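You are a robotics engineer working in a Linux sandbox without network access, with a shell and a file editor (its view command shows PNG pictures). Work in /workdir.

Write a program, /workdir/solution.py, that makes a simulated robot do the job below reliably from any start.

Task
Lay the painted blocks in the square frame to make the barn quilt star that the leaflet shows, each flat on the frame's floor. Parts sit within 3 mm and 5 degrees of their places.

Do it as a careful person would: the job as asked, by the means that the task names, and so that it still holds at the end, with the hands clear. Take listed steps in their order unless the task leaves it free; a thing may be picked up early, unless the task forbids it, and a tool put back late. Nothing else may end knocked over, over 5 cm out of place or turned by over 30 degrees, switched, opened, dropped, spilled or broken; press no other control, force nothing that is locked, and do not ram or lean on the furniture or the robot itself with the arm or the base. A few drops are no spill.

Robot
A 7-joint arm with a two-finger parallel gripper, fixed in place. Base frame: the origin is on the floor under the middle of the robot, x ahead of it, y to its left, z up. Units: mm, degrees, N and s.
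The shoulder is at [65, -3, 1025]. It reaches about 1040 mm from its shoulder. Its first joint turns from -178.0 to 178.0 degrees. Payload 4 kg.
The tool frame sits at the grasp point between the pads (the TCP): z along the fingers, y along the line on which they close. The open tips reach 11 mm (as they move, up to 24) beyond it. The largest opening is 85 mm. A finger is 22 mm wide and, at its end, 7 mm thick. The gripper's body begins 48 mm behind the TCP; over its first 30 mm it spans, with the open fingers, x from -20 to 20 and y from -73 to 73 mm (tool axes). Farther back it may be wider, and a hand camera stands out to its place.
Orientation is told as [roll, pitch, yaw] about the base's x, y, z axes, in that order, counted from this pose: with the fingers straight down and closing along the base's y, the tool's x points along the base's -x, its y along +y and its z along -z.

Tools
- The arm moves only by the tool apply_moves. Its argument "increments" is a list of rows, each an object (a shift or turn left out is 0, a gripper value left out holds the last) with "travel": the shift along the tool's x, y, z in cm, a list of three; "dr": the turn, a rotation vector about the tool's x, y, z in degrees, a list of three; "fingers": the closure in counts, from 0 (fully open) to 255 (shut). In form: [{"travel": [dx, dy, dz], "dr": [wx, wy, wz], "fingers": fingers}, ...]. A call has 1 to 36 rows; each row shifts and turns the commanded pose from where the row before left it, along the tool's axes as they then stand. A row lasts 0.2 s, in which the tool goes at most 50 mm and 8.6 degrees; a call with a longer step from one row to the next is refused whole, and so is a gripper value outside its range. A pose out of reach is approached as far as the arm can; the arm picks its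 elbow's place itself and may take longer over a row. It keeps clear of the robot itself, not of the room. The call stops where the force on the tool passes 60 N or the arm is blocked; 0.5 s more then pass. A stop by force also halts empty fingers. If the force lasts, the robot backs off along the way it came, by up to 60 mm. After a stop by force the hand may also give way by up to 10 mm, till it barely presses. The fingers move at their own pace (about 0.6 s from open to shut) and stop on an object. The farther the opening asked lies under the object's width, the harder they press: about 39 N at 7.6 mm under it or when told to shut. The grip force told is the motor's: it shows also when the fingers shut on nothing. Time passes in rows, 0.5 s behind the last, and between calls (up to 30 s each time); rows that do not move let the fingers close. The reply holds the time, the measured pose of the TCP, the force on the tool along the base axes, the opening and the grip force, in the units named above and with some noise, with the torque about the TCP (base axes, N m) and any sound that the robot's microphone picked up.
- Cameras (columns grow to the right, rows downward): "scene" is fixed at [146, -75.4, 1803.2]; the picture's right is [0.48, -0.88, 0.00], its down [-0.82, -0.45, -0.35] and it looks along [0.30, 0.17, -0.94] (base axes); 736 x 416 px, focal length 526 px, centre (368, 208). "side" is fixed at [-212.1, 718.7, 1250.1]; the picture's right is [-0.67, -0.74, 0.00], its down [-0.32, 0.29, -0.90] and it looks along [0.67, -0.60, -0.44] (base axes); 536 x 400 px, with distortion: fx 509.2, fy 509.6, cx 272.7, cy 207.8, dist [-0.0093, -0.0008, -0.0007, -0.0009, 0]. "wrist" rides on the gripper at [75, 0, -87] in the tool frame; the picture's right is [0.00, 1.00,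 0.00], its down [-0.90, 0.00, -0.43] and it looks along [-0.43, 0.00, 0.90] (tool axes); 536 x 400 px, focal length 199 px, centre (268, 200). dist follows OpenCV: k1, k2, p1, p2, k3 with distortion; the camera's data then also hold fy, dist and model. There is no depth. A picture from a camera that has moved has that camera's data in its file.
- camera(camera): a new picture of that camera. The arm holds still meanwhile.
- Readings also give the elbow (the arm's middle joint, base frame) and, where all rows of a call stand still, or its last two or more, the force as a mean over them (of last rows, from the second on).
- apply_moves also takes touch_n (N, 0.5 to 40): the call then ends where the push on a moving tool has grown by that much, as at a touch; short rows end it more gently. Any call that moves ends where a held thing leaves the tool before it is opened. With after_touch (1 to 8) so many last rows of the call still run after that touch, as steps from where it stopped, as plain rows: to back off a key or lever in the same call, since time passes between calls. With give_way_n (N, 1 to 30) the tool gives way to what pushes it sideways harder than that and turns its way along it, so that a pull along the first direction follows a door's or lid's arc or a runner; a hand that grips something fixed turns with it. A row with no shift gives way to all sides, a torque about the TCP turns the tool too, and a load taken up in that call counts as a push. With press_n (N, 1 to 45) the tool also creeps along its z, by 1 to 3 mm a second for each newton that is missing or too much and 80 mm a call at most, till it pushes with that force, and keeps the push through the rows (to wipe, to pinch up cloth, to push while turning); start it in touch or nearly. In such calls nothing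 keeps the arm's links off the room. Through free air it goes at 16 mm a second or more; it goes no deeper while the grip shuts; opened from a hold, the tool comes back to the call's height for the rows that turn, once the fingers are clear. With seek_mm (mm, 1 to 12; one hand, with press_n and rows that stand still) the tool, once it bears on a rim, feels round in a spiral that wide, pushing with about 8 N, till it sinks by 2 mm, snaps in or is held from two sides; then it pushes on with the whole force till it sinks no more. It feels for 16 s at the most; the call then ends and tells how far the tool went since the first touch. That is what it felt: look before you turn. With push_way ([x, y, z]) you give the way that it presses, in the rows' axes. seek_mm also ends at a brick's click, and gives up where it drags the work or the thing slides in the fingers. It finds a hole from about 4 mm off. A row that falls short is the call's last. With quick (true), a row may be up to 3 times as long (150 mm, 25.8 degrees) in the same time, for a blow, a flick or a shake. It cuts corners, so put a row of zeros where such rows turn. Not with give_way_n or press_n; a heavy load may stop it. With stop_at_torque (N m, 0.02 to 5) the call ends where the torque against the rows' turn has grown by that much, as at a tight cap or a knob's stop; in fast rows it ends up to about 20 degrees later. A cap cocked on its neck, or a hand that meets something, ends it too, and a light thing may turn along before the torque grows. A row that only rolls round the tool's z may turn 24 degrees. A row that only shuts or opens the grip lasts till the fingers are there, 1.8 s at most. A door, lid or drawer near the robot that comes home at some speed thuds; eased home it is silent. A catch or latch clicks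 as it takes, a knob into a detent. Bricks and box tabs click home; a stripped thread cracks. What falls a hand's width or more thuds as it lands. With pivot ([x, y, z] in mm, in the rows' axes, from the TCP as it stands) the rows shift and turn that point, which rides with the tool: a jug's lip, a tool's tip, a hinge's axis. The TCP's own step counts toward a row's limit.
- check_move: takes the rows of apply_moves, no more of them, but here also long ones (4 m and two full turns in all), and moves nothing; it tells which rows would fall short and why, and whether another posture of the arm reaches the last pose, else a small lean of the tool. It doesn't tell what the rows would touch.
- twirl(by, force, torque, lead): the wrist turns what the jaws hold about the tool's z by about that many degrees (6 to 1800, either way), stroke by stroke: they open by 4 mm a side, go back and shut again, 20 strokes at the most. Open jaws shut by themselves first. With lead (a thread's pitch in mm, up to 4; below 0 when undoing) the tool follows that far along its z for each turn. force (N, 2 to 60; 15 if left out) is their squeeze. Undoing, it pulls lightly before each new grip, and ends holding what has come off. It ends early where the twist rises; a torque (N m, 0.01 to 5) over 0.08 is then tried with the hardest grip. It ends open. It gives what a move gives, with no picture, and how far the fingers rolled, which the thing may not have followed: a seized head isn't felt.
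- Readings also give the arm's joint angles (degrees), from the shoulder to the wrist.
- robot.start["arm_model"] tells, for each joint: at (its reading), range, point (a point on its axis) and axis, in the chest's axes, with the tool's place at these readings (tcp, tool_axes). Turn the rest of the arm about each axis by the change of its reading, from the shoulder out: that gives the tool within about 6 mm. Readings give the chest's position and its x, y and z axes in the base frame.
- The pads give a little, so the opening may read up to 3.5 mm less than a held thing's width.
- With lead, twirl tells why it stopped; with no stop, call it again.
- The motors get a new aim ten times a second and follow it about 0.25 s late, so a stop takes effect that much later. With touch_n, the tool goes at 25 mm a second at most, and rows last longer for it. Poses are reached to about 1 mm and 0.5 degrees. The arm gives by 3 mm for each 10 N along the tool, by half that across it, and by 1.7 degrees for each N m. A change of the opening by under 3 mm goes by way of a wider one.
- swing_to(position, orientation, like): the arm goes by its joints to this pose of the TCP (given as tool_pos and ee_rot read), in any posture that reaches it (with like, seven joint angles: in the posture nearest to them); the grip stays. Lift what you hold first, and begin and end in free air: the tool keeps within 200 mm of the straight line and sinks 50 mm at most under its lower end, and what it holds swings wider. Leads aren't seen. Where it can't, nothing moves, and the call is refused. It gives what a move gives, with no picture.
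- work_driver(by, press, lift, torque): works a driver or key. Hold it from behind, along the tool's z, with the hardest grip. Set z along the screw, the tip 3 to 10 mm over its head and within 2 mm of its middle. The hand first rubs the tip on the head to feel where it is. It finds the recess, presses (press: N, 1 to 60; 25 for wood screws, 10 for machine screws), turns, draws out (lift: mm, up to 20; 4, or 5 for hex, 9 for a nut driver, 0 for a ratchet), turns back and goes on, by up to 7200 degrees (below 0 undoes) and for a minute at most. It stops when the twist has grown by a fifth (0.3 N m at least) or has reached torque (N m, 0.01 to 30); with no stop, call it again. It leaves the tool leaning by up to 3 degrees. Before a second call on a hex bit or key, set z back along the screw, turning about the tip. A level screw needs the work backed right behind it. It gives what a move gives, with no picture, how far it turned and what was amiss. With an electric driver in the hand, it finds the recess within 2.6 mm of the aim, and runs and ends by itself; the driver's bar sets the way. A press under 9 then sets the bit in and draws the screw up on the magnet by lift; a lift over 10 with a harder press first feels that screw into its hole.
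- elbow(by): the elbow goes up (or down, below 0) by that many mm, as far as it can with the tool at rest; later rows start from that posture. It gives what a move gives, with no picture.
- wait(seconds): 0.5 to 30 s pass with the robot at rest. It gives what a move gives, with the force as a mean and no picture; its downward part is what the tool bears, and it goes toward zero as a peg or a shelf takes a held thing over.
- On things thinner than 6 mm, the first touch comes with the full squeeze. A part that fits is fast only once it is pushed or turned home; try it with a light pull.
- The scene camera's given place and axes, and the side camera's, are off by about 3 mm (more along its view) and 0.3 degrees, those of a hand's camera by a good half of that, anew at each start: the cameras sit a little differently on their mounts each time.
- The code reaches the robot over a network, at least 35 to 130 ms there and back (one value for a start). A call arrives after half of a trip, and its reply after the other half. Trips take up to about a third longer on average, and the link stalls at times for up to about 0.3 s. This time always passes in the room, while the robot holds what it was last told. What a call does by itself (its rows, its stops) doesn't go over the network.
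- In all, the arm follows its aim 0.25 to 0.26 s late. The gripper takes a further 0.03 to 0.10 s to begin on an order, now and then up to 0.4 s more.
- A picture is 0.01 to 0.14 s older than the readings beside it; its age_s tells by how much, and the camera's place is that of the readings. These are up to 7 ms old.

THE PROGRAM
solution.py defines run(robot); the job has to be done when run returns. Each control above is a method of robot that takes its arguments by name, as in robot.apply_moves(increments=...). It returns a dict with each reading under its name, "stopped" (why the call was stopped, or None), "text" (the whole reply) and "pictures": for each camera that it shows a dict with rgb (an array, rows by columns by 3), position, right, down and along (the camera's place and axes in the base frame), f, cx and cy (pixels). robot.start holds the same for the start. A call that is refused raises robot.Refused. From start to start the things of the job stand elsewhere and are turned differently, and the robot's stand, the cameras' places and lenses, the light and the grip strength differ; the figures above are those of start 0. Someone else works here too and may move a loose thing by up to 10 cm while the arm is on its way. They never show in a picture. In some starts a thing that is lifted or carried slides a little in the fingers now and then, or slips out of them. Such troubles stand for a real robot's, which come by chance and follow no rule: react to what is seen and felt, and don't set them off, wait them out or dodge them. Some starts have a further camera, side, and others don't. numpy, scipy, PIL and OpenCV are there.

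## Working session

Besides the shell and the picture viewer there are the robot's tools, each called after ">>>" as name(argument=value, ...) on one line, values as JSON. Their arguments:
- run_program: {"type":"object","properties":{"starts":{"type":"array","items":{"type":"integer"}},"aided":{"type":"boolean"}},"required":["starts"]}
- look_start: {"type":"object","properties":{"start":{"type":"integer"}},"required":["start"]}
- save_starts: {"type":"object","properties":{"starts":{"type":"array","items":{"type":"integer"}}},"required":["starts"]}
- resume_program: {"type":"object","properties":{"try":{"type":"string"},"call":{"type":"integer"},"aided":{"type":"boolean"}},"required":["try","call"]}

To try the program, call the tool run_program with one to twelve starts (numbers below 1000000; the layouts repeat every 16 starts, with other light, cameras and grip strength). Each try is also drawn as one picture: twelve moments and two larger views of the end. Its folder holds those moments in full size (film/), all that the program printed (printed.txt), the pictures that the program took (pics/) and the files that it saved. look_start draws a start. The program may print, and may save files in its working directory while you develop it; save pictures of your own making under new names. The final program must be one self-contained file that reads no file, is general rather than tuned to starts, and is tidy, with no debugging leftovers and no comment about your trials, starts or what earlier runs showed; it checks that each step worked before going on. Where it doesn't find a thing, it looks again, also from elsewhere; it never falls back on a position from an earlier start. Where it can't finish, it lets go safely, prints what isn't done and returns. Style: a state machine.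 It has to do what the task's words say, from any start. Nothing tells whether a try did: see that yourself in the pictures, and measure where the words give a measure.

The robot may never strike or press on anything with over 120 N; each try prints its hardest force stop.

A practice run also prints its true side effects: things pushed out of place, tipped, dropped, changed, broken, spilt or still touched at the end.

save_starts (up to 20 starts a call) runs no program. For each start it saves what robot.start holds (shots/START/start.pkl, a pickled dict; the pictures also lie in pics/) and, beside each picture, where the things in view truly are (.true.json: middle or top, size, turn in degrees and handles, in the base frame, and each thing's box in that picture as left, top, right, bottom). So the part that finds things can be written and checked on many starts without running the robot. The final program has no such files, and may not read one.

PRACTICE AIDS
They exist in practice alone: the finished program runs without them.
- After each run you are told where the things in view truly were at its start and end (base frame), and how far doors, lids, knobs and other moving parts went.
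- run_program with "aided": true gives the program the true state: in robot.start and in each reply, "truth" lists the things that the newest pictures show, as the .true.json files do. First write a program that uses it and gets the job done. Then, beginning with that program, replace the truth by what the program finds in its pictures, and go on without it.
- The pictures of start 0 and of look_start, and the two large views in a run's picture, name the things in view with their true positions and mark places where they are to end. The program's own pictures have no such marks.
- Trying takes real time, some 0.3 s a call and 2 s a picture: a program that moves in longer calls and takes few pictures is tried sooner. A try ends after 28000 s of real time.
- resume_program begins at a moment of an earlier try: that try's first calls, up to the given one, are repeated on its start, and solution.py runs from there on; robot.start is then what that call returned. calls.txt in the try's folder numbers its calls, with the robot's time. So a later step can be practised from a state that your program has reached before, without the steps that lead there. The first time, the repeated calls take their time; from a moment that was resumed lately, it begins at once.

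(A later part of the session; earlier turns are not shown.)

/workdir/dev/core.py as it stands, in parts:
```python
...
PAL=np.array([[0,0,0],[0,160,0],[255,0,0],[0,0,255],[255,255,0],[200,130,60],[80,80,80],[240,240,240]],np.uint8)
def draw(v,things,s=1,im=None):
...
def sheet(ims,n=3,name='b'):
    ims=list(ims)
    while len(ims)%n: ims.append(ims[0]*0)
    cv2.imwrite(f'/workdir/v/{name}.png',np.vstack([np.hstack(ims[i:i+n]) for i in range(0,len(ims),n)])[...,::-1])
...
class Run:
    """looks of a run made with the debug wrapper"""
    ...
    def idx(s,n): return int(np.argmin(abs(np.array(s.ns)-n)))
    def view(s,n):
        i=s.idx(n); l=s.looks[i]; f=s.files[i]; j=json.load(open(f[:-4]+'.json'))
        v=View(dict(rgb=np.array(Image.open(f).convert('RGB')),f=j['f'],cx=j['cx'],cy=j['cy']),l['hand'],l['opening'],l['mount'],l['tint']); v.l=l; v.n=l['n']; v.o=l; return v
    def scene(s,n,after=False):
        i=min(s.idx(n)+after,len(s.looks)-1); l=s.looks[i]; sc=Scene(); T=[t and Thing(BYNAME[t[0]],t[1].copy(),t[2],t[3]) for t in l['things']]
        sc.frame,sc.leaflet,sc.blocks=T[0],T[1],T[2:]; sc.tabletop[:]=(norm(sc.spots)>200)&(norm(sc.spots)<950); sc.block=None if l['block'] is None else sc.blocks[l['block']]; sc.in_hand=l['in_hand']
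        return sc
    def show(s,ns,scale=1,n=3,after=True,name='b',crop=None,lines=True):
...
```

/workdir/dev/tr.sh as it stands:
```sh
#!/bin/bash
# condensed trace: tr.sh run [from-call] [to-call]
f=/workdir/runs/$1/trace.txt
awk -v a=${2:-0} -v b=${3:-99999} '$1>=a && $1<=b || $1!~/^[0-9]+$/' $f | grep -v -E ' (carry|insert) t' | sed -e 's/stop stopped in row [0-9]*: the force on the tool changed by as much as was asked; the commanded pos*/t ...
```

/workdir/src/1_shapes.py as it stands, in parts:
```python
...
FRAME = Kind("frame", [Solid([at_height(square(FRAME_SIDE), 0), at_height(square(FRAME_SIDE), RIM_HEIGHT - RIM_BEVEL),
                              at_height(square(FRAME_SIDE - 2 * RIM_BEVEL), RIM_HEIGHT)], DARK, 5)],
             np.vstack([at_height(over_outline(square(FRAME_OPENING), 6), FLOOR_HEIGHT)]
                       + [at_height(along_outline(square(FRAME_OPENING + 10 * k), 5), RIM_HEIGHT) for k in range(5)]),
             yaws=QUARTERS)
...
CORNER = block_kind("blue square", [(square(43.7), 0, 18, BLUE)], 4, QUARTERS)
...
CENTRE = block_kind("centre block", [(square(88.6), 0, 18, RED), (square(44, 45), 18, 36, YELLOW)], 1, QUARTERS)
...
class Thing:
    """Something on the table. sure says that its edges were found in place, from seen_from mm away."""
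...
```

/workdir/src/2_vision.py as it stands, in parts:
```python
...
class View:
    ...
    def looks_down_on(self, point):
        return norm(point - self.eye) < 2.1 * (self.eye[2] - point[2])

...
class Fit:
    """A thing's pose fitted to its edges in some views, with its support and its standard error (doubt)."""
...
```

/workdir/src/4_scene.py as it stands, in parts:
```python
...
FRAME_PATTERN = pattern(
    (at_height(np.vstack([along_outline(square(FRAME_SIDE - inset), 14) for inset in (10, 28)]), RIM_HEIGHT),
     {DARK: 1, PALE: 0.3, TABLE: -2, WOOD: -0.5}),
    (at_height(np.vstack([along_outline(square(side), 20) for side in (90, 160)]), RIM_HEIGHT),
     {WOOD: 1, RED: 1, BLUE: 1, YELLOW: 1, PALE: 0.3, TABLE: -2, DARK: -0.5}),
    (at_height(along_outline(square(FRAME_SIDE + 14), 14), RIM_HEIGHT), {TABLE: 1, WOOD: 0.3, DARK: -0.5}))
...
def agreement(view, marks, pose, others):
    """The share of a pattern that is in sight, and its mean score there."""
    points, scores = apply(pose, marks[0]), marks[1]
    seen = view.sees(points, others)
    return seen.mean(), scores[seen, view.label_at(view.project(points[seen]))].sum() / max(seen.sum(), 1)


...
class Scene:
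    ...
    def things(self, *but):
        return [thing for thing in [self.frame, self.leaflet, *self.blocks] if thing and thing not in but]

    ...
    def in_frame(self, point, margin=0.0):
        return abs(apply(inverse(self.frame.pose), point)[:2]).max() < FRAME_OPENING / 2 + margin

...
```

>>> run_program(starts=[102,107,113,120], aided=true)

```text
start 102: the program ran to its end; ended at 1111 s after 642 calls; force stops 0; side effects: quilt point on the floor; picture: runs/016_start102/film.png
truly, at the start (base frame, mm): square quilt frame middle [402.0, 57.0, 757.0], turned -88.0 degrees; blue square block middle [328.0, -276.0, 749.0], turned -99.0 degrees; large cream triangle middle [551.0, -349.0, 749.0], turned -128.0 degrees; small red triangle middle [567.0, -185.0, 755.0], turned 95.0 degrees; small red triangle middle [592.0, 102.0, 755.0], turned -62.0 degrees; blue square block middle [661.0, 323.0, 749.0], turned -158.0 degrees; large cream triangle middle [455.0, -107.0, 749.0], turned 0.0 degrees; small red triangle middle [662.0, 28.0, 755.0], turned 107.0 degrees; small red triangle middle [352.0, -383.0, 755.0], turned -123.0 degrees; blue square block middle [374.0, 248.0, 749.0], turned 28.0 degrees; large cream triangle middle [527.0, 246.0, 749.0], turned -164.0 degrees; small red triangle middle [468.0, 563.0, 755.0], turned -29.0 degrees; small red triangle middle [627.0, 416.0, 755.0], turned -43.0 degrees; blue square block middle [362.0, 493.0, 749.0], turned 112.0 degrees; large cream triangle middle [395.0, 404.0, 749.0], turned -45.0 degrees; small red triangle middle [533.0, 431.0, 755.0], turned -119.0 degrees
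truly, at the end (base frame, mm): square quilt frame middle [402.0, 57.0, 757.0], turned -88.0 degrees; blue square block middle [332.0, 122.0, 776.0], turned -87.0 degrees; large cream triangle middle [404.0, -12.0, 776.0], turned 2.0 degrees; small red triangle middle [-257.0, -5.0, 15.0], turned -79.0 degrees; small red triangle middle [457.0, 93.0, 782.0], turned 47.0 degrees; blue square block middle [336.0, -14.0, 776.0], turned -88.0 degrees; large cream triangle middle [401.0, 124.0, 776.0], turned -178.0 degrees; small red triangle middle [435.0, 113.0, 782.0], turned -133.0 degrees; small red triangle middle [352.0, -383.0, 755.0], turned -123.0 degrees; blue square block middle [468.0, 127.0, 776.0], turned -88.0 degrees; large cream triangle middle [471.0, 60.0, 776.0], turned 92.0 degrees; small red triangle middle [468.0, 563.0, 755.0], turned -29.0 degrees; small red triangle middle [627.0, 416.0, 755.0], turned -43.0 degrees; blue square block middle [472.0, -9.0, 776.0], turned 92.0 degrees; large cream triangle middle [335.0, 53.0, 776.0], turned -88.0 degrees; small red triangle middle [378.0, 218.0, 755.0], turned 50.0 degrees
Not finished (too many searches for the frame). Not in place: 5 x red triangle.

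start 107: the program ran to its end; ended at 2017 s after 1112 calls; force stops 0; side effects: none; picture: runs/016_start107/film.png
truly, at the start (base frame, mm): square quilt frame middle [515.0, -14.0, 757.0], turned -91.0 degrees; blue square block middle [579.0, -165.0, 749.0], turned -92.0 degrees; large cream triangle middle [427.0, -478.0, 749.0], turned 136.0 degrees; small red triangle middle [631.0, -317.0, 755.0], turned 128.0 degrees; small red triangle middle [337.0, -345.0, 755.0], turned 173.0 degrees; blue square block middle [393.0, 521.0, 749.0], turned -76.0 degrees; large cream triangle middle [483.0, -214.0, 749.0], turned -81.0 degrees; small red triangle middle [523.0, -418.0, 755.0], turned -1.0 degrees; small red triangle middle [515.0, -320.0, 755.0], turned -65.0 degrees; blue square block middle [335.0, 133.0, 749.0], turned -163.0 degrees; large cream triangle middle [335.0, 385.0, 749.0], turned -2.0 degrees; small red triangle middle [684.0, 359.0, 755.0], turned 81.0 degrees; small red triangle middle [547.0, 145.0, 755.0], turned -32.0 degrees; blue square block middle [358.0, 213.0, 749.0], turned -126.0 degrees; large cream triangle middle [449.0, 191.0, 749.0], turned 76.0 degrees; small red triangle middle [568.0, 344.0, 755.0], turned -180.0 degrees
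truly, at the end (base frame, mm): square quilt frame middle [522.0, -16.0, 757.0], turned -91.0 degrees; blue square block middle [456.0, 54.0, 776.0], turned -1.0 degrees; large cream triangle middle [591.0, -17.0, 776.0], turned 89.0 degrees; small red triangle middle [553.0, -74.0, 782.0], turned 133.0 degrees; small red triangle middle [577.0, -51.0, 782.0], turned -47.0 degrees; blue square block middle [592.0, 51.0, 776.0], turned 179.0 degrees; large cream triangle middle [524.0, 53.0, 776.0], turned 179.0 degrees; small red triangle middle [604.0, 161.0, 751.0], turned 79.0 degrees; small red triangle middle [464.0, -48.0, 782.0], turned -136.0 degrees; blue square block middle [452.0, -82.0, 776.0], turned 179.0 degrees; large cream triangle middle [519.0, -84.0, 776.0], turned -1.0 degrees; small red triangle middle [580.0, 17.0, 782.0], turned 43.0 degrees; small red triangle middle [491.0, 42.0, 782.0], turned 134.0 degrees; blue square block middle [589.0, -85.0, 776.0], turned 179.0 degrees; large cream triangle middle [453.0, -13.0, 776.0], turned -91.0 degrees; small red triangle middle [466.0, 20.0, 782.0], turned -46.0 degrees
Not finished (no free place on the table). Not in place: 1 x red triangle.

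start 113: the program ran to its end; ended at 1053 s after 692 calls; force stops 0; side effects: none; picture: runs/016_start113/film.png
truly, at the start (base frame, mm): square quilt frame middle [524.0, 12.0, 757.0], turned -99.0 degrees; blue square block middle [313.0, -315.0, 749.0], turned -5.0 degrees; large cream triangle middle [405.0, -496.0, 749.0], turned 131.0 degrees; small red triangle middle [567.0, -278.0, 755.0], turned 109.0 degrees; small red triangle middle [620.0, -385.0, 755.0], turned 110.0 degrees; blue square block middle [334.0, 173.0, 749.0], turned -5.0 degrees; large cream triangle middle [481.0, -190.0, 749.0], turned -107.0 degrees; small red triangle middle [601.0, -160.0, 755.0], turned -9.0 degrees; small red triangle middle [445.0, -362.0, 755.0], turned 109.0 degrees; blue square block middle [427.0, 271.0, 749.0], turned -84.0 degrees; large cream triangle middle [323.0, 322.0, 749.0], turned 134.0 degrees; small red triangle middle [780.0, 329.0, 755.0], turned 86.0 degrees; small red triangle middle [536.0, 199.0, 755.0], turned -47.0 degrees; blue square block middle [420.0, 379.0, 749.0], turned 177.0 degrees; large cream triangle middle [319.0, -89.0, 749.0], turned -37.0 degrees; small red triangle middle [328.0, 446.0, 755.0], turned -57.0 degrees
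truly, at the end (base frame, mm): square quilt frame middle [512.0, 27.0, 757.0], turned -102.0 degrees; blue square block middle [593.0, 79.0, 776.0], turned -12.0 degrees; large cream triangle middle [579.0, 12.0, 776.0], turned -102.0 degrees; small red triangle middle [567.0, -278.0, 755.0], turned 109.0 degrees; small red triangle middle [620.0, -385.0, 755.0], turned 110.0 degrees; blue square block middle [460.0, 107.0, 776.0], turned -12.0 degrees; large cream triangle middle [527.0, 93.0, 776.0], turned 168.0 degrees; small red triangle middle [491.0, 90.0, 782.0], turned 122.0 degrees; small red triangle middle [445.0, -362.0, 755.0], turned 109.0 degrees; blue square block middle [431.0, -26.0, 776.0], turned -102.0 degrees; large cream triangle middle [497.0, -40.0, 776.0], turned -12.0 degrees; small red triangle middle [780.0, 329.0, 755.0], turned 86.0 degrees; small red triangle middle [462.0, 73.0, 782.0], turned -57.0 degrees; blue square block middle [564.0, -54.0, 776.0], turned 168.0 degrees; large cream triangle middle [445.0, 38.0, 776.0], turned -102.0 degrees; small red triangle middle [328.0, 446.0, 755.0], turned -57.0 degrees
Not finished (too many tries to slide a block into place). Not in place: 1 x cream triangle, 7 x red triangle.

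start 120: the program ran to its end; ended at 3643 s after 1897 calls; force stops 0; side effects: none; picture: runs/016_start120/film.png
truly, at the start (base frame, mm): square quilt frame middle [479.0, 392.0, 757.0], turned 47.0 degrees; blue square block middle [589.0, -4.0, 749.0], turned -147.0 degrees; large cream triangle middle [650.0, 143.0, 749.0], turned 121.0 degrees; small red triangle middle [391.0, 152.0, 755.0], turned 117.0 degrees; small red triangle middle [693.0, 242.0, 755.0], turned -103.0 degrees; blue square block middle [158.0, 451.0, 749.0], turned 107.0 degrees; large cream triangle middle [746.0, 328.0, 749.0], turned -51.0 degrees; small red triangle middle [600.0, 229.0, 755.0], turned -36.0 degrees; small red triangle middle [676.0, 405.0, 755.0], turned 142.0 degrees; blue square block middle [158.0, 714.0, 749.0], turned -96.0 degrees; large cream triangle middle [123.0, 550.0, 749.0], turned 32.0 degrees; small red triangle middle [213.0, 779.0, 755.0], turned -79.0 degrees; small red triangle middle [286.0, 692.0, 755.0], turned -96.0 degrees; blue square block middle [352.0, 261.0, 749.0], turned -171.0 degrees; large cream triangle middle [350.0, 583.0, 749.0], turned -4.0 degrees; small red triangle middle [269.0, 421.0, 755.0], turned 95.0 degrees
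truly, at the end (base frame, mm): square quilt frame middle [479.0, 392.0, 757.0], turned 47.0 degrees; blue square block middle [483.0, 296.0, 776.0], turned -133.0 degrees; large cream triangle middle [526.0, 442.0, 776.0], turned 137.0 degrees; small red triangle middle [414.0, 406.0, 782.0], turned -177.0 degrees; small red triangle middle [461.0, 457.0, 782.0], turned -88.0 degrees; blue square block middle [383.0, 389.0, 776.0], turned 47.0 degrees; large cream triangle middle [529.0, 346.0, 776.0], turned 47.0 degrees; small red triangle middle [596.0, 319.0, 751.0], turned -147.0 degrees; small red triangle middle [324.0, 583.0, 751.0], turned -2.0 degrees; blue square block middle [574.0, 395.0, 776.0], turned -133.0 degrees; large cream triangle middle [431.0, 343.0, 776.0], turned -43.0 degrees; small red triangle middle [464.0, 327.0, 782.0], turned -88.0 degrees; small red triangle middle [415.0, 373.0, 782.0], turned 2.0 degrees; blue square block middle [476.0, 488.0, 776.0], turned -133.0 degrees; large cream triangle middle [429.0, 439.0, 776.0], turned -133.0 degrees; small red triangle middle [494.0, 456.0, 782.0], turned 92.0 degrees
Not finished (too many examinations of a block). Not in place: 3 x red triangle.
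```

```bash
cd /workdir/dev; cat > tq.sh <<'E'
#!/bin/bash
./tr.sh "$@" | grep -v -E 'touch|PLACED|approach|frame moved| measure t' | sed -e 's/ t[0-9]*//' -e 's/direct w[0-9]* lean 0 cost [0-9] open [0-9]*//' -e 's/recover_from_slip/slip/' -e 's/\.[0-9]\([] ]\)/\1/g' -e "s/(\[/[/g; s/\.0,/,/g" | cut -c1-130 | awk '{printf "%s | ", $0} /grasp|slide/{printf "\n"}'
E
chmod +x tq.sh; ./tq.sh 016_start102 | cut -c1-900
```

```text
0 begin | 2 find_frame | 4 find_leaflet | 6 feel_floor | 12 calibrate | 24 mount [77 -0 -89] frame [402 56 740 1] | 24 survey | 32 grasp slot 0  | 
39 INJECT slot 0 [408 204 852]  | 40 slip | 43 new blue [400 215 740] True | 43 look_around blue [440 170 740 18 0] | 45 grasp slot 0  | 
56 release blue [467 125 777 -87 0] | 62 grasp slot 1  | 
75 release blue [332 122 777 1 0] | 81 grasp slot 2  | 
89 INJECT slot 2 [541 199 845]  | 90 slip | 93 new blue [532 184 740] True | 93 look_around blue [499 154 740 -18 0] | 95 grasp slot 2  | 
107 release blue [337 -13 775 91 0] | 113 grasp slot 3  | 
126 release blue [471 -9 777 1 0] | 132 grasp slot 4  | 
141 INJECT slot 4 [466 12 846] in frame | 142 slip | 145 new crea [449 33 767] False | 145 look_around crea [472 58 767 65 0] | 161 grasp slot 4 direct w61 lean 0 cost 12 open 73 | 
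172 SLID [-1 -0 0 3 25 3] | 172 put_aside crea [470 60 812 88 25] | 176 release crea [480 -140 785 119 0] | 182 grasp slot 4  | 
193 release crea [469 58 788 91 0] | 199 grasp slot 5  | 
210 release crea [400 124 788 -178 0] | 216 grasp slot 6  | 
228 release crea [335 54 787 -87 0] | 234 grasp slot 7  | 
247 release crea [404 -10 788 1 0] | 253 grasp slot 8  | 
261 INJECT slot 8 [397 43 858] in frame | 262 slip | 265 new cent [408 58 767] False | 265 look_around cent [403 56 767 86 0] | 279 lost cent [408 58 767] | 279 new red [447 91 767] True | 279 examine cent [408 56 783 0 0] | 285 found [407 58 792 12] Trueruth | 287 grasp slot 8 ASIDE w44 lean 0 cost 0 open 56 | 
294 put_aside cent [411 57 774 178 12] | 298 release cent [420 269 785 179 0] | 304 grasp slot 8  | 
317 release cent [402 57 788 -87 0] | 323 grasp slot 9  | 
330 INJECT slot 9 [573 100 838]  | 331 slip | 334 new red [541 134 740] True | 334 look_around red [501 106 740 -46 0] | 336 grasp slot 9  | 
348 release red [457 92 788 47 0] | 354 grasp slot 10 direct w58 lean 15 cost 11 open 70 | 
367 release red [433 114 788 -133 0] | 373 grasp slot 11  | 
380 INJECT slot 11 [366 112 859] in frame | 381 slip | 384 new red [363 110 767] False | 384 look_around red [371 114 767 137 0] | 398 examine red [371 114 771 0 0] | 404 new red [366 132 767] False | 404 found [368 111 787 49] Trueruth [369, 112, 790], 50) | 404 examine red [366 132 767 -11 0] | 410 look_around red [379 93 767 -97 0] | 410 make_room red [376 119 777 119 49] | 410 slide red [376 119 777 119 49] | 
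420 lost red [400 124 777] | 420 new red [368 110 767] False | 420 look_around red [400 124 777 120 49] | 434 make_room crea [410 125 767 -178 0] | 434 slide crea [410 125 767 -178 0] | 
442 lost blue [331 121 767] | 442 new red [353 125 767] True | 444 grasp slot 1 ASIDE w58 lean 0 cost 3 open 70 | 
449 heard:hud | 450 heard:hud | 453 lost red [371 109 767] | 453 examine red [353 125 767 74 0] | 455 lost red [353 125 767] | 455 new blue [332 121 767] True | 459 look_around red [353 125 767 74 0] | 475 grasp slot 11  | 
487 release red [366 111 788 137 0] | 493 grasp slot 12  | 
501 INJECT slot 12 [344 100 862] in frame | 502 slip | 505 look_around red [358 74 767 -48 0] | 519 examine red [343 54 781 0 0] | 525 found [336 61 799 89] Trueruth [337, 61, 800], 90) | 527 grasp slot 12 ASIDE w30 lean 59 cost 52 open 42 | 
535 put_aside red [348 71 799 -53 89] | 539 release red [349 241 833 45 37] | 545 regain_frame | 553 regain_frame | 561 regain_frame | 569 regain_frame | 577 regain_frame | 585 regain_frame | 593 regain_frame | 601 regain_frame | 609 regain_frame | 617 regain_frame | 625 regain_frame | 633 regain_frame | 641 regain_frame | 641 give_up | 642 end real 1386 | 
```

```bash
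cd /workdir/dev; ./tq.sh 016_start107 | grep -E "INJECT|exam|ASIDE|slide|aside|give" | cut -c1-700; echo; ./tq.sh 016_start113 | grep -E "INJECT|exam|ASIDE|slide|aside|give" | cut -c1-600 | head -24
```

```text
41 INJECT slot 0 [453 48 845] in frame | 42 slip | 45 new blue [454 49 767] True | 45 look_around blue [447 56 767 85 0] | 47 lost cent [331 -216 740] | 47 grasp slot 0  | 
116 INJECT slot 3 [474 324 818]  | 117 slip | 120 lost red [538 232 740] | 120 new red [527 299 740] True | 120 new blue [472 322 740] True | 120 look_around blue [497 269 740 7 0] | 122 grasp slot 3  | 
148 INJECT slot 4 [516 50 851] in frame | 149 slip | 152 new crea [517 29 767] True | 152 look_around crea [516 70 767 -179 0] | 154 grasp slot 4  | 
198 INJECT slot 6 [352 343 818]  | 199 slip | 202 new crea [351 346 740] True | 202 look_around crea [372 286 740 -2 0] | 204 grasp slot 6  | 
231 INJECT slot 7 [557 -94 844] in frame | 232 slip | 235 look_around crea [577 -38 767 96 0] | 237 new crea [550 -87 767] True | 237 make_room crea [550 -87 767 86 0] | 237 slide crea [550 -87 767 86 0] | 
239 lost blue [581 -83 767] | 239 new blue [579 -83 767] False | 239 make_room crea [550 -92 767 86 0] | 239 slide crea [550 -92 767 86 0] | 
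241 lost blue [579 -82 767] | 241 new blue [579 -82 767] False | 247 lost blue [579 -82 767] | 249 grasp slot 2 ASIDE w43 lean 0 cost 0 open 55 | 
254 examine crea [563 -64 767 86 0] | 258 lost crea [563 -64 767] | 258 new crea [564 -42 767] True | 260 look_around crea [563 -64 767 86 0] | 262 grasp slot 2 ASIDE w43 lean 0 cost 0 open 48 | 
267 new blue [580 -77 767] True | 267 examine crea [563 -42 767 72 0] | 269 lost crea [563 -42 767] | 269 new crea [555 -32 767] True | 273 look_around crea [563 -42 767 72 0] | 275 grasp slot 7  | 
285 examine crea [559 -27 767 66 0] | 291 found [555 -32 780 28] Trueruth [556, -32, 782], 29) | 293 grasp slot 7 ASIDE w43 lean 7 cost 4 open 55 | 
299 put_aside crea [557 -36 772 67 28] | 303 release crea [549 -210 785 -15 0] | 315 measured 7 worst 2:[5 1 1] 6:[1 -0 0] 1:[-0 0 -0] | 315 slide blue [580 -77 767 0 0] | 
355 INJECT slot 8 [469 -64 871] in frame | 356 slip | 359 lost blue [445 -80 767] | 359 lost crea [514 -79 767] | 359 new cent [476 -69 767] False | 359 look_around cent [519 -26 767 -1 0] | 363 lost cent [476 -69 767] | 363 new red [510 -92 767] True | 363 look_around cent [476 -69 767 -4 0] | 367 lost red [510 -92 767] | 367 new cent [483 -71 767] True | 369 grasp slot 1 ASIDE w44 lean 0 cost 0 open 56 | 
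374 examine cent [483 -71 767 -3 0] | 378 lost crea [447 -11 767] | 380 new crea [441 -4 767] False | 380 found [483 -66 801 0] Trueruth | 382 grasp slot 1 ASIDE w44 lean 0 cost 0 open 56 | 
388 put_aside cent [483 -65 784 175 0] | 390 SLID [2 -0 0 0 0 0] | 392 release cent [423 231 785 -135 0] | 396 survey | 398 new blue [445 -79 767] True | 398 new crea [514 -82 767] True | 400 grasp slot 8  | 
467 INJECT slot 10 [457 -65 856] in frame | 468 slip | 471 look_around red [459 12 767 -50 0] | 483 new red [382 -91 740] False | 485 examine red [439 -77 781 0 0] | 491 found [437 -73 799 89] Trueruth [438, -74, 800], 90) | 493 grasp slot 10 ASIDE w58 lean 23 cost 18 open 70 | 
500 put_aside red [450 -63 799 -51 89] | 504 release red [450 -199 786 -119 0] | 516 measured 10 worst 9:[-0 1 -0] 1:[-0 0 -0] 8:[-0 0 0] | 518 grasp slot 10  | 
527 SLID [-0 -1 1 -4 3 7] | 527 put_aside red [459 20 812 -53 5] | 531 release red [478 169 787 -15 0] | 537 grasp slot 10 direct w58 lean 7 cost 7 open 70 | 
570 INJECT slot 11 [465 29 868] in frame | 571 slip | 574 look_around red [466 -46 767 -94 0] | 588 examine red [476 38 791 0 0] | 594 found [487 17 800 19] Trueruth [485, 17, 800], 90) | 596 grasp slot 11 ASIDE w30 lean 0 cost 2 open 42 | 
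607 examine red [497 11 786 -92 19] | 613 found [497 33 797 89] Trueruth [497, 15, 800], 90) [489, 44, 782], 0) | 615 grasp slot 11 ASIDE w30 lean 52 cost 48 open 42 | 
624 put_aside red [513 32 797 -32 89] | 626 SLID [-0 1 -14 2 -4 2] | 628 release red [588 169 841 153 35] | 642 measured 11 worst 8:[-2 -2 0] 10:[0 2 0] 9:[1 1 -0] | 642 slide cent [524 -18 767 89 0] | 
658 measured 11 worst 10:[0 2 0] 9:[1 1 -0] 5:[-1 0 0] | 658 slide red [463 19 767 -46 0] | 
706 INJECT slot 12 [534 20 853] in frame | 707 slip | 710 look_around red [516 -17 767 -4 0] | 712 new red [546 46 767] False | 720 lost red [546 47 767] | 720 new red [556 45 767] True | 724 examine red [551 43 776 0 0] | 730 found [552 44 786 50] Trueruth [552, 44, 788], 131) | 732 grasp slot 12 ASIDE w58 lean 0 cost 3 open 70 | 
740 SLID [1 -0 1 0 0 -0] | 741 put_aside red [553 31 776 -13 50] | 743 SLID [-0 1 -0 0 0 -7] | 743 lost cent [522 -16 767] | 745 release red [521 168 786 112 0] | 751 new cent [521 -17 767] True | 757 measured 12 worst 9:[2 1 -0] 3:[-0 1 4] 8:[-1 -0 0] | 757 slide blue [590 49 767 -87 0] | 
773 measured 12 worst 9:[2 1 -0] 3:[-0 0 3] 5:[0 1 0] | 773 slide red [488 43 767 133 0] | 
837 INJECT slot 14 [562 -71 853] in frame | 838 slip | 841 new red [592 -43 767] True | 841 look_around red [578 -51 767 138 0] | 843 grasp slot 14  | 
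863 SLID [-3 1 -11 -4 7 -5] | 864 put_aside red [580 -46 778 -33 8] | 866 SLID [1 -1 -0 0 0 5] | 868 release red [551 -199 785 24 0] | 880 measured 14 worst 3:[-0 0 3] 6:[-1 1 0] 13:[-1 0 -0] | 882 grasp slot 14  | 
898 release red [577 -51 788 134 0] | 910 measured 15 worst 3:[-0 0 3] 13:[-1 0 -0] 6:[-1 1 -0] | 910 slide blue [590 49 767 -88 0] | 
928 INJECT slot 15 [578 2 858] in frame | 929 slip | 932 look_around red [579 16 767 41 0] | 934 new red [568 36 767] False | 946 new red [580 25 767] True | 948 look_around red [580 25 767 83 0] | 952 look_around red [568 36 767 -144 0] | 968 look_around red [580 25 767 83 0] | 984 look_around red [580 25 767 83 0] | 988 look_around red [568 36 767 -144 0] | 1004 look_around red [580 25 767 83 0] | 1008 look_around red [568 35 767 -144 0] | 1012 grasp slot 15  | 
1031 lost blue [591 50 767] | 1035 SLID [-0 -0 0 0 -0 -0] | 1038 SLID [-0 0 0 -0 -0 0] | 1038 new red [651 93 740] True | 1038 put_aside red [579 17 812 43 0] | 1040 lost red [651 93 740] | 1040 new blue [591 50 767] True | 1042 release red [570 170 785 74 0] | 1048 grasp slot 15 direct w30 lean 7 cost 4 open 42 | 
1060 release red [579 17 787 43 0] | 1064 examine red [569 170 740 74 0] | 1070 found [568 165 750 89] Trueruth [569, 165, 751], 90) | 1072 grasp slot 16 ASIDE w30 lean 56 cost 50 open 42 | 
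1078 put_aside red [583 161 749 30 89] | 1082 release red [579 168 828 -151 35] | 1088 lost red [579 169 740] | 1088 new red [601 155 740] False | 1088 look_around red [579 169 740 -150 0] | 1090 new red [611 179 740] False | 1094 lost red [611 179 740] | 1094 examine red [604 164 746 0 0] | 1100 found [603 160 749 89] Trueruth [604, 161, 751], 90) | 1102 grasp slot 16 ASIDE w30 lean 56 cost 50 open 42 | 
1109 put_aside red [618 156 749 126 89] | 1109 give_up | 1109 put_aside red [618 156 749 126 89] | 1112 end real 2494 | 

154 INJECT slot 6 [493 -16 845] in frame | 155 slip | 158 new crea [502 -18 767] True | 158 look_around crea [512 -55 767 5 0] | 160 grasp slot 6  | 
188 INJECT slot 7 [551 -108 845]  | 189 slip | 192 new crea [502 -146 740] True | 192 look_around crea [570 -52 767 92 0] | 194 grasp slot 7  | 
222 INJECT slot 8 [519 5 858] in frame | 223 slip | 226 new cent [521 7 767] False | 226 look_around cent [524 13 767 78 0] | 238 lost cent [521 7 767] | 238 new red [483 -21 767] True | 240 examine cent [524 8 783 0 0] | 246 found [524 8 793 12] Trueruth | 248 grasp slot 8 ASIDE w44 lean 0 cost 0 open 56 | 
256 put_aside cent [524 4 775 -101 12] | 260 release cent [382 -181 786 -165 0] | 266 lost red [483 -21 767] | 266 look_around red [483 -21 767 121 0] | 268 grasp slot 8  | 
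298 INJECT slot 9 [517 134 859]  | 299 slip | 302 new red [527 284 740] True | 302 look_around red [500 74 767 -144 0] | 304 grasp slot 9  | 
333 INJECT slot 10 [457 43 863] in frame | 334 slip | 337 look_around red [461 38 767 -53 0] | 339 new red [477 33 767] True | 341 grasp slot 10  | 
344 lost crea [457 23 767] | 348 SLID [0 -1 -10 -5 8 -4] | 348 new crea [415 -10 740] False | 354 release red [472 54 788 -53 0] | 358 lost red [472 55 767] | 358 lost crea [415 -10 740] | 358 new red [463 50 767] True | 358 new crea [451 25 767] True | 358 look_around red [472 55 767 -53 0] | 360 grasp slot 5 ASIDE w58 lean 0 cost 3 open 70 | 
369 lost red [453 67 767] | 369 new red [461 73 767] True | 371 make_room crea [439 42 767 33 0] | 371 slide crea [439 42 767 33 0] | 
379 make_room crea [444 41 767 32 0] | 379 slide crea [444 41 767 32 0] | 
387 make_room crea [444 41 767 33 0] | 387 slide crea [444 41 767 33 0] | 
395 make_room crea [444 41 767 33 0] | 395 slide crea [444 41 767 33 0] | 
403 make_room crea [444 41 767 33 0] | 403 slide crea [444 41 767 33 0] | 
411 make_room crea [444 41 767 33 0] | 411 slide crea [444 41 767 33 0] | 
419 make_room crea [444 40 767 33 0] | 419 slide crea [444 40 767 33 0] | 
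427 make_room crea [444 40 767 33 0] | 427 slide crea [444 40 767 33 0] | 
435 make_room crea [444 41 767 32 0] | 435 slide crea [444 41 767 32 0] | 
443 make_room crea [444 41 767 33 0] | 443 slide crea [444 41 767 33 0] | 
451 make_room crea [444 41 767 33 0] | 451 slide crea [444 41 767 33 0] | 
459 make_room crea [444 41 767 33 0] | 459 slide crea [444 41 767 33 0] | 
467 make_room crea [444 41 767 33 0] | 467 slide crea [444 41 767 33 0] | 
475 make_room crea [444 41 767 33 0] | 475 slide crea [444 41 767 33 0] | 
483 make_room crea [444 41 767 33 0] | 483 slide crea [444 41 767 33 0] | 
491 make_room crea [444 41 767 33 0] | 491 slide crea [444 41 767 33 0] | 
499 make_room crea [444 41 767 33 0] | 499 slide crea [444 41 767 33 0] | 
```

```bash
cd /workdir/dev; ./tq.sh 016_start120 | grep -E "INJECT|exam|ASIDE|aside|give" | sed -e 's/look_around [a-z]* \[[^]]*\]/LA/g' -e 's/Trueruth/T/g' -e 's/Falseruth/F/g' | cut -c1-420 | head -48
```

```text
125 INJECT slot 4 [463 492 845] in frame | 126 slip | 129 LA | 141 new crea [452 496 767] True | 143 lost blue [476 488 767] | 145 grasp slot 0 ASIDE w43 lean 0 cost 0 open 55 | 
150 examine crea [454 495 767 88 0] | 156 found [458 489 792 2] T [459, 489, 794], 0) | 158 grasp slot 0 ASIDE w43 lean 0 cost 0 open 55 | 
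166 put_aside crea [458 488 783 88 2] | 170 release crea [360 550 786 90 0] | 174 survey | 176 new blue [475 486 767] True | 178 grasp slot 4  | 
208 INJECT slot 5 [411 465 845] in frame | 209 slip | 212 new crea [424 446 767] True | 212 LA | 214 grasp slot 5  | 
283 INJECT slot 7 [642 332 855]  | 284 slip | 287 new crea [675 375 740] False | 287 LA | 291 grasp slot 7 direct w61 lean 7 cost 16 open 73 | 
300 lost red [676 405 740] | 300 lost crea [672 376 740] | 300 new red [682 427 740] True | 300 survey | 302 new crea [675 397 740] False | 306 lost crea [675 397 740] | 312 new crea [673 396 740] True | 314 lost crea [673 396 740] | 314 new crea [678 377 740] False | 314 LA | 324 lost crea [678 377 740] | 326 new crea [690 381 740] False | 328 examine crea [668 386 757 0 0] | 330 lost crea [668 386 757] | 330 new cr
396 put_aside crea [672 382 754 53 87] | 398 SLID [0 -0 0 0 0 0] | 400 release crea [647 66 800 45 37] | 408 grasp slot 7  | 
463 INJECT slot 9 [573 286 866]  | 464 slip | 467 new red [605 320 740] False | 467 LA | 473 LA | 481 LA | 489 LA | 497 LA | 503 LA | 511 LA | 519 LA | 527 LA | 535 LA | 541 lost red [601 328 740] | 541 new red [601 330 740] True | 547 grasp slot 9 direct w30 lean 15 cost 8 open 35 | 
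555 put_aside red [681 427 740 160 0] | 559 release red [590 239 785 29 0] | 565 grasp slot 9  | 
613 INJECT slot 10 [454 436 853] in frame | 614 slip | 617 new red [456 440 767] False | 617 new crea [411 734 740] True | 617 LA | 631 examine red [450 450 776 0 0] | 637 found [464 440 802 34] T [464, 441, 803], 34) | 639 grasp slot 10 ASIDE w58 lean 23 cost 15 open 70 | 
646 put_aside red [459 433 790 -80 34] | 650 release red [358 530 786 -29 0] | 656 grasp slot 10  | 
666 SLID [0 0 -0 0 0 -3] | 666 put_aside red [461 456 812 -85 0] | 670 release red [291 459 784 -74 0] | 676 grasp slot 10  | 
708 INJECT slot 11 [390 460 865]  | 709 slip | 712 LA | 714 grasp slot 11  | 
748 INJECT slot 12 [296 355 859]  | 749 slip | 752 new red [315 249 740] False | 752 LA | 762 new red [588 311 740] False | 764 lost red [588 311 740] | 766 examine red [320 253 741 0 0] | 772 found [308 248 754 89] T | 776 new red [587 310 740] False | 778 lost red [587 310 740] | 778 new red [415 598 740] False | 780 measured 12 worst 7:[-2 -0 0] 10:[1 0 0] 2:[-0 -0 -0] | 782 LA | 796 examine red [591 307 736 0 0] 
881 INJECT slot 13 [464 321 858] in frame | 882 slip | 885 LA | 887 new red [473 324 767] True | 891 lost red [412 605 740] | 891 new red [410 596 740] False | 895 new red [588 311 740] False | 897 lost red [588 311 740] | 899 examine red [587 307 736 0 0] | 901 lost red [587 307 736] | 901 new red [463 321 767] True | 905 LA | 907 new red [411 598 740] False | 911 grasp slot 14 ASIDE w42 lean 7 cost 18 open 54 | 
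928 examine red [480 327 767 -83 0] | 934 found [477 328 799 1] T [477, 328, 800], 0) | 936 grasp slot 13 ASIDE w30 lean 0 cost 0 open 42 | 
942 put_aside red [477 327 784 -83 1] | 944 lost red [469 318 767] | 946 release red [580 231 787 -150 0] | 956 new red [588 310 740] False | 958 measured 13 worst 6:[-0 -3 0] 10:[1 0 0] 12:[1 -1 0] | 958 slide crea [434 339 767 -43 0] | 
983 stop stopped in row 8:he held thing left the tool; the commanded pose is now the measured one [499, 300, 860] [-0.2, 0.8, -0] | 983 slip | 986 new red [563 252 740] True | 986 LA | 996 new red [588 311 740] False | 998 lost red [588 311 740] | 1000 examine red [589 304 736 0 0] | 1002 lost red [589 304 736] | 1006 LA | 1008 new red [413 596 740] False | 1016 new red [588 311 740] False | 1018 lost red [588 311 74
1045 SLID [2 -0 0 -0 0 0] | 1045 put_aside red [465 330 812 -88 0] | 1046 stop stopped in row 1:he held thing left the tool; the commanded pose is now the measured one [465.8, 328.3, 858] [-0.5, -0.3 | 1046 slip | 1049 new red [465 314 767] True | 1049 LA | 1063 examine red [590 305 736 0 0] | 1065 lost red [590 305 736] | 1071 grasp slot 13  | 
1076 examine red [464 319 767 138 0] | 1082 found [463 321 800 89] T [464, 321, 800], 90) | 1084 grasp slot 13 ASIDE w30 lean 59 cost 52 open 42 | 
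1092 put_aside red [478 320 800 -91 89] | 1096 release red [418 201 833 -151 37] | 1102 new red [423 229 740] False | 1104 lost red [419 199 740] | 1104 lost red [423 229 740] | 1104 new red [421 229 740] False | 1104 grasp slot 13 ASIDE w30 lean 59 cost 52 open 42 | 
1110 put_aside red [300 261 754 21 90] | 1114 release red [299 270 833 75 37] | 1120 lost red [299 269 740] | 1120 new red [319 275 740] False | 1120 LA | 1124 new red [410 594 740] False | 1126 new red [399 216 740] False | 1126 new red [320 259 740] False | 1126 new red [588 310 740] False | 1126 examine red [319 264 746 0 0] | 1128 new red [411 223 740] False | 1130 lost red [319 264 746] | 1130 new red [321 272 7
1149 put_aside red [419 213 754 -153 90] | 1153 release red [412 210 800 -150 89] | 1157 lost red [410 208 740] | 1157 new red [408 224 740] False | 1157 LA | 1163 examine red [325 263 746 0 0] | 1165 new red [403 218 740] False | 1167 lost red [325 263 746] | 1167 new red [323 273 740] False | 1171 new red [606 327 740] True | 1173 new red [415 599 740] False | 1175 lost red [403 218 740] | 1175 new red [416 229 740
1182 lost red [588 311 740] | 1188 examine red [412 228 740 29 0] | 1190 lost red [323 273 740] | 1194 new red [322 269 740] False | 1194 found [404 222 754 89] T [404, 223, 755], 90) | 1196 grasp slot 13 ASIDE w30 lean 0 cost 72 open 42 | 
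1202 put_aside red [395 234 753 29 90] | 1206 release red [400 220 798 29 90] | 1210 lost red [400 220 740] | 1210 new red [415 211 740] False | 1210 LA | 1216 new red [582 304 740] False | 1216 examine red [410 210 746 0 0] | 1218 new red [596 318 740] False | 1222 found [409 208 754 89] T [409, 209, 755], 90) | 1224 LA | 1230 examine red [406 624 741 0 0] | 1232 lost red [406 624 741] | 1238 LA | 1240 lost red [404
1267 put_aside red [415 194 753 -150 90] | 1271 release red [420 190 802 -150 90] | 1275 lost red [419 189 740] | 1275 new red [420 206 740] False | 1275 LA | 1279 new red [399 193 740] False | 1281 examine red [414 204 746 0 0] | 1283 new red [596 317 740] False | 1287 found [413 203 754 89] T [414, 203, 755], 90) | 1291 lost red [322 264 740] | 1293 new red [321 264 740] True | 1295 lost red [321 264 740] | 1297 ne
1305 SLID [-1 -0 0 0 0 0] | 1306 put_aside red [402 214 754 30 90] | 1308 SLID [1 -0 1 0 0 -0] | 1310 release red [402 211 833 75 37] | 1316 lost red [400 209 740] | 1316 new red [449 213 740] False | 1316 LA | 1318 new red [304 263 740] False | 1322 new red [456 193 740] False | 1322 examine red [455 204 746 0 0] | 1324 new red [597 318 740] False | 1328 found [454 206 754 90] T [454, 207, 755], 90) | 1330 new red [
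1337 put_aside red [469 205 754 -97 90] | 1341 release red [438 180 834 -104 37] | 1349 grasp slot 13  | 
1370 release red [464 327 788 -87 0] | 1376 LA | 1380 new red [415 603 740] False | 1382 examine red [305 266 746 0 0] | 1388 found [306 266 754 89] T | 1390 grasp slot 14 ASIDE w30 lean 0 cost 72 open 42 | 
1396 put_aside red [321 263 753 -95 90] | 1400 release red [321 259 801 -134 89] | 1404 lost red [320 259 740] | 1404 new red [314 275 740] False | 1404 LA | 1410 new red [593 316 740] False | 1410 examine red [310 269 746 0 0] | 1414 lost red [310 269 746] | 1414 new red [313 275 740] False | 1416 LA | 1420 new red [414 608 740] False | 1422 new red [593 317 740] False | 1422 examine red [310 269 746 0 0] | 1428 fou
1436 put_aside red [320 260 754 -135 90] | 1440 release red [320 261 800 -135 89] | 1444 lost red [319 260 740] | 1444 new red [314 277 740] False | 1444 LA | 1450 new red [594 317 740] False | 1450 examine red [309 270 746 0 0] | 1456 found [309 272 754 89] T | 1458 new red [596 317 740] True | 1460 new red [415 599 740] False | 1464 measured 14 worst 6:[-1 1 -0] 10:[1 0 0] 12:[1 -0 0] | 1466 grasp slot 14 ASIDE w30
1473 put_aside red [319 260 753 -136 90] | 1477 release red [319 258 801 -135 90] | 1481 lost red [319 259 740] | 1481 new red [313 276 740] False | 1481 LA | 1487 lost red [596 317 740] | 1487 new red [582 305 740] True | 1487 examine red [309 269 746 0 0] | 1491 lost red [309 269 746] | 1491 new red [311 273 740] False | 1495 LA | 1497 lost red [582 305 740] | 1497 new red [590 323 740] False | 1497 new red [398 61
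1521 put_aside red [422 609 750 161 89] | 1525 release red [300 571 828 30 35] | 1531 examine red [301 571 740 29 0] | 1533 lost red [301 571 740] | 1533 new red [303 585 740] False | 1537 examine red [303 585 740 143 0] | 1543 found [304 589 750 89] T [305, 589, 751], 90) | 1545 grasp slot 14 ASIDE w30 lean 56 cost 50 open 42 | 
1552 put_aside red [303 603 750 134 90] | 1556 release red [298 569 802 -167 35] | 1562 examine red [299 570 740 -165 0] | 1564 lost red [299 570 740] | 1564 new red [317 560 740] False | 1568 examine red [317 560 740 107 0] | 1572 lost cent [479 391 767] | 1574 found [320 557 750 89] T [320, 558, 751], 90) | 1574 slide red [417 373 767 2 0] | 
1592 grasp slot 14 ASIDE w30 lean 54 cost 49 open 42 | 
1601 put_aside red [333 550 750 107 89] | 1605 release red [339 549 827 30 35] | 1613 LA | 1615 new red [313 283 740] False | 1619 examine red [362 554 736 0 0] | 1621 lost red [362 554 736] | 1623 lost cent [479 392 767] | 1625 survey | 1627 new cent [480 392 767] True | 1629 new red [313 273 740] False | 1637 LA | 1643 examine red [310 269 746 0 0] | 1649 found [309 270 755 89] T | 1651 LA | 1659 LA | 1665 new red 
1683 stop stopped in row 1:he held thing left the tool; the commanded pose is now the measured one [347.2, 551.8, 779] [0.1, 0.6,  | 1687 new red [342 585 740] False | 1689 lost red [583 304 740] | 1689 new red [599 315 740] False | 1689 LA | 1703 examine red [593 319 751 0 0] | 1709 found [596 319 750 89] T [596, 319, 751], 90) | 1711 lost red [320 260 754] | 1711 new red [318 278 740] False | 1711 LA | 1715 new red
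1748 put_aside red [299 280 754 44 90] | 1752 release red [300 278 801 45 90] | 1756 lost red [300 279 740] | 1756 new red [318 275 740] False | 1756 LA | 1762 examine red [310 269 746 0 0] | 1768 found [311 269 754 89] T | 1770 LA | 1776 examine red [346 581 746 0 0] | 1780 lost red [346 581 746] | 1780 new red [345 588 740] False | 1784 grasp slot 14 ASIDE w30 lean 14 cost 79 open 42 | 
1791 put_aside red [320 257 754 -134 90] | 1795 release red [318 259 800 -135 90] | 1799 lost red [320 259 740] | 1799 new red [318 280 740] False | 1799 LA | 1805 examine red [310 269 746 0 0] | 1809 lost red [310 269 746] | 1809 new red [314 276 740] False | 1813 LA | 1819 examine red [346 581 746 0 0] | 1825 found [343 585 751 89] T [344, 585, 751], 90) | 1827 grasp slot 14 ASIDE w30 lean 56 cost 50 open 42 | 
1836 put_aside red [335 572 751 13 90] | 1840 release red [320 559 828 30 35] | 1846 lost red [320 560 740] | 1846 new red [318 578 740] False | 1846 LA | 1848 lost red [318 578 740] | 1848 new red [322 586 740] True | 1848 new red [313 283 740] False | 1852 examine red [345 590 736 0 0] | 1858 lost red [345 590 736] | 1858 examine red [322 579 740 136 0] | 1862 lost cent [478 392 767] | 1864 found [323 583 750 89] T
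```

```bash
cd /workdir/dev; python - <<'E'
from core import *
R=Run('016_start102')
print([n for n in R.ns if 395<n<560])
R.show([404,412,420,442,444,447,453,545,547],n=3,crop=(68,50,468,350))
for l in R.log:
    if 443<l['n']<454: print(l['n'],l['call'],l['tool_pos'],l['opening'],l['contact_force'],l['stopped'])
for n in (420,442,447,453):
    print(n,[(t['centre'],t['tilt']) for t in R.looks[R.idx(n)]['truth'] if 'red' in t['name'] and t['centre'][2]>760])
E
```

```text
[396, 398, 400, 402, 404, 406, 408, 410, 412, 418, 420, 422, 424, 426, 428, 430, 432, 434, 436, 442, 444, 447, 453, 455, 457, 459, 461, 463, 465, 467, 469, 471, 473, 475, 478, 480, 483, 485, 491, 493, 496, 499, 505, 507, 509, 511, 513, 515, 517, 519, 521, 523, 525, 527, 530, 534, 537, 545, 547, 549, 551, 553, 555, 557, 559]
444 camera None None None None
445 apply_moves [371.3, 120.1, 828.4] 69.8 [-0.7, 0.2, -0.1] None
446 apply_moves [371.5, 120.2, 806.5] 69.8 [0.0, 0.3, 0.0] None
447 camera None None None None
448 apply_moves [372.4, 121.3, 806.7] 69.8 [0.0, 0.7, 0.2] None
449 apply_moves [372.9, 122.2, 808.6] 0.0 [-0.8, 1.7, 4.4] None
450 apply_moves [373.0, 122.0, 808.8] 69.9 [-0.1, -0.3, -0.5] None
451 apply_moves [372.4, 120.6, 823.3] 69.9 [-0.2, 0.4, -0.6] None
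452 apply_moves [372.2, 120.9, 857.5] 69.9 [-0.4, -0.8, 0.3] None
453 camera None None None None
420 [([370.0, 109.0, 787.0], 54), ([457.0, 93.0, 782.0], 0), ([435.0, 114.0, 782.0], 0)]
442 [([368.0, 108.0, 788.0], 49), ([457.0, 93.0, 782.0], 0), ([435.0, 114.0, 782.0], 0)]
447 [([368.0, 108.0, 788.0], 49), ([457.0, 93.0, 782.0], 0), ([435.0, 114.0, 782.0], 0)]
453 [([457.0, 93.0, 782.0], 0), ([435.0, 113.0, 782.0], 0)]
```

View /workdir/v/b.png

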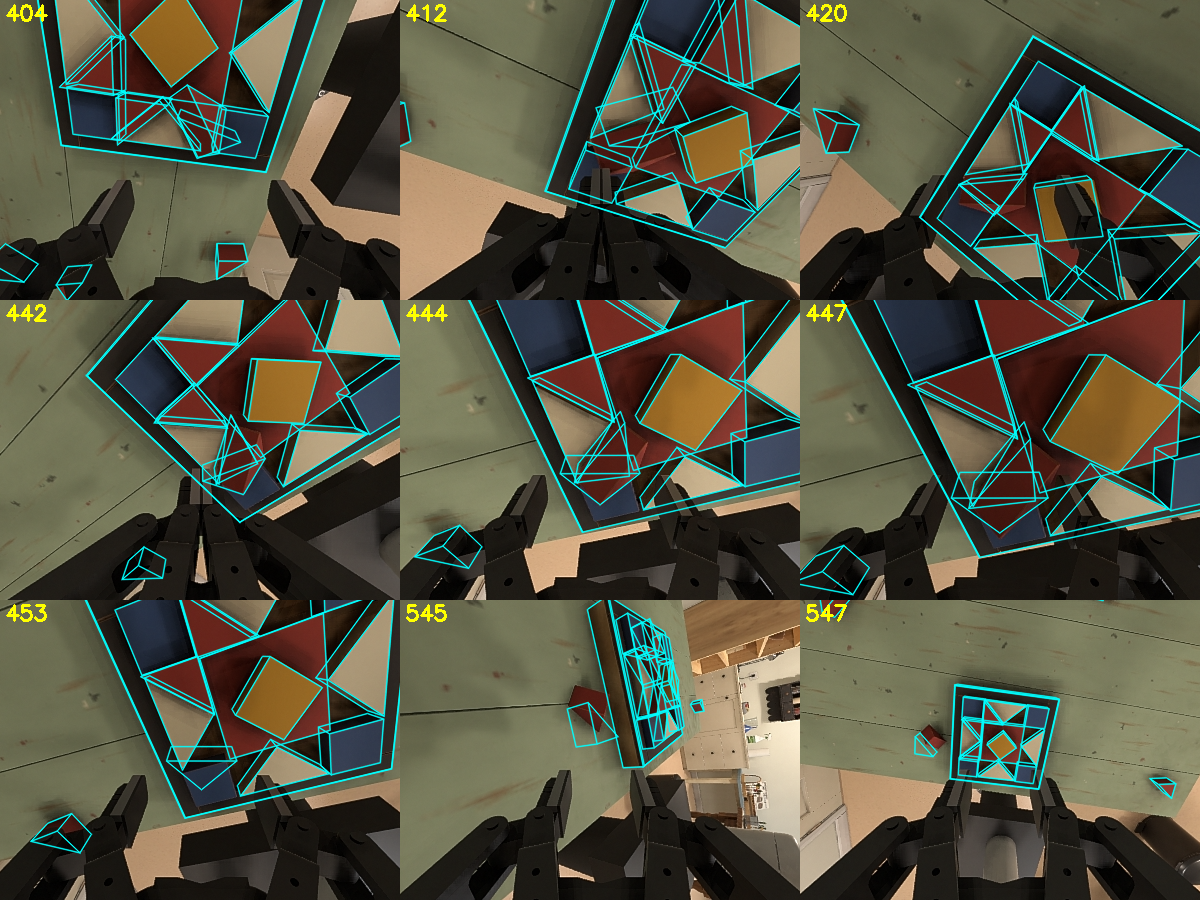

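```bash
cd /workdir/dev; python - <<'E'
from core import *
R=Run('016_start102')
for n in (545,547,549,551,553):
    v=R.view(n); sc=R.scene(n); fr=sc.frame
    inside=[b for b in sc.blocks if sc.in_frame(b.place,20)]; others=sc.things(fr,*inside)
    fit=Fit(Thing(FRAME,fr.pose),[v],others+inside,[4,4,0,0,0,2],(6,3,1.5))
    print(n,agreement(v,FRAME_PATTERN,fr.pose,others),fit.support,fit.doubt[:2],v.looks_down_on(fr.place),v.table_tint)
ims=[]
for r,n in (('016_start102',545),('016_start102',547),('016_start107',743),('016_start120',1572),('016_start120',1623),('016_start107',1031)):
    R=Run(r); v=R.view(n); sc=R.scene(n); ims+= [draw(v,[b for b in sc.blocks if b.kind is CENTRE or n==1031 and b.kind is CORNER]),PAL[v.labels]]
    print(r,n,v.table_tint)
sheet([cv2.resize(i,None,fx=.75,fy=.75,interpolation=cv2.INTER_AREA) for i in ims],4)
E
```

```text
545 (np.float64(0.9958333333333333), np.float64(-0.3778242677824268)) 0.34074074074074073 [0.47 0.67] False [ 0.07 -0.14]
547 (np.float64(0.8375), np.float64(-0.5945273631840796)) 0.0 [4. 4.] True [ 0.13 -0.2 ]
549 (np.float64(0.7041666666666667), np.float64(-0.6680473372781065)) 0.2624113475177305 [0.87 1.43] True [ 0.08 -0.12]
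551 (np.float64(0.7125), np.float64(-0.5304093567251462)) 0.3873239436619718 [0.71 0.73] True [ 0.08 -0.12]
553 (np.float64(1.0), np.float64(-0.625)) 0.0 [4. 4.] True [ 0.21 -0.26]
016_start102 545 [ 0.07 -0.14]
016_start102 547 [ 0.13 -0.2 ]
016_start107 743 [-0.09 -0.21]
016_start120 1572 [-0.03 -0.25]
016_start120 1623 [-0.03 -0.24]
016_start107 1031 [-0.1  -0.21]
```

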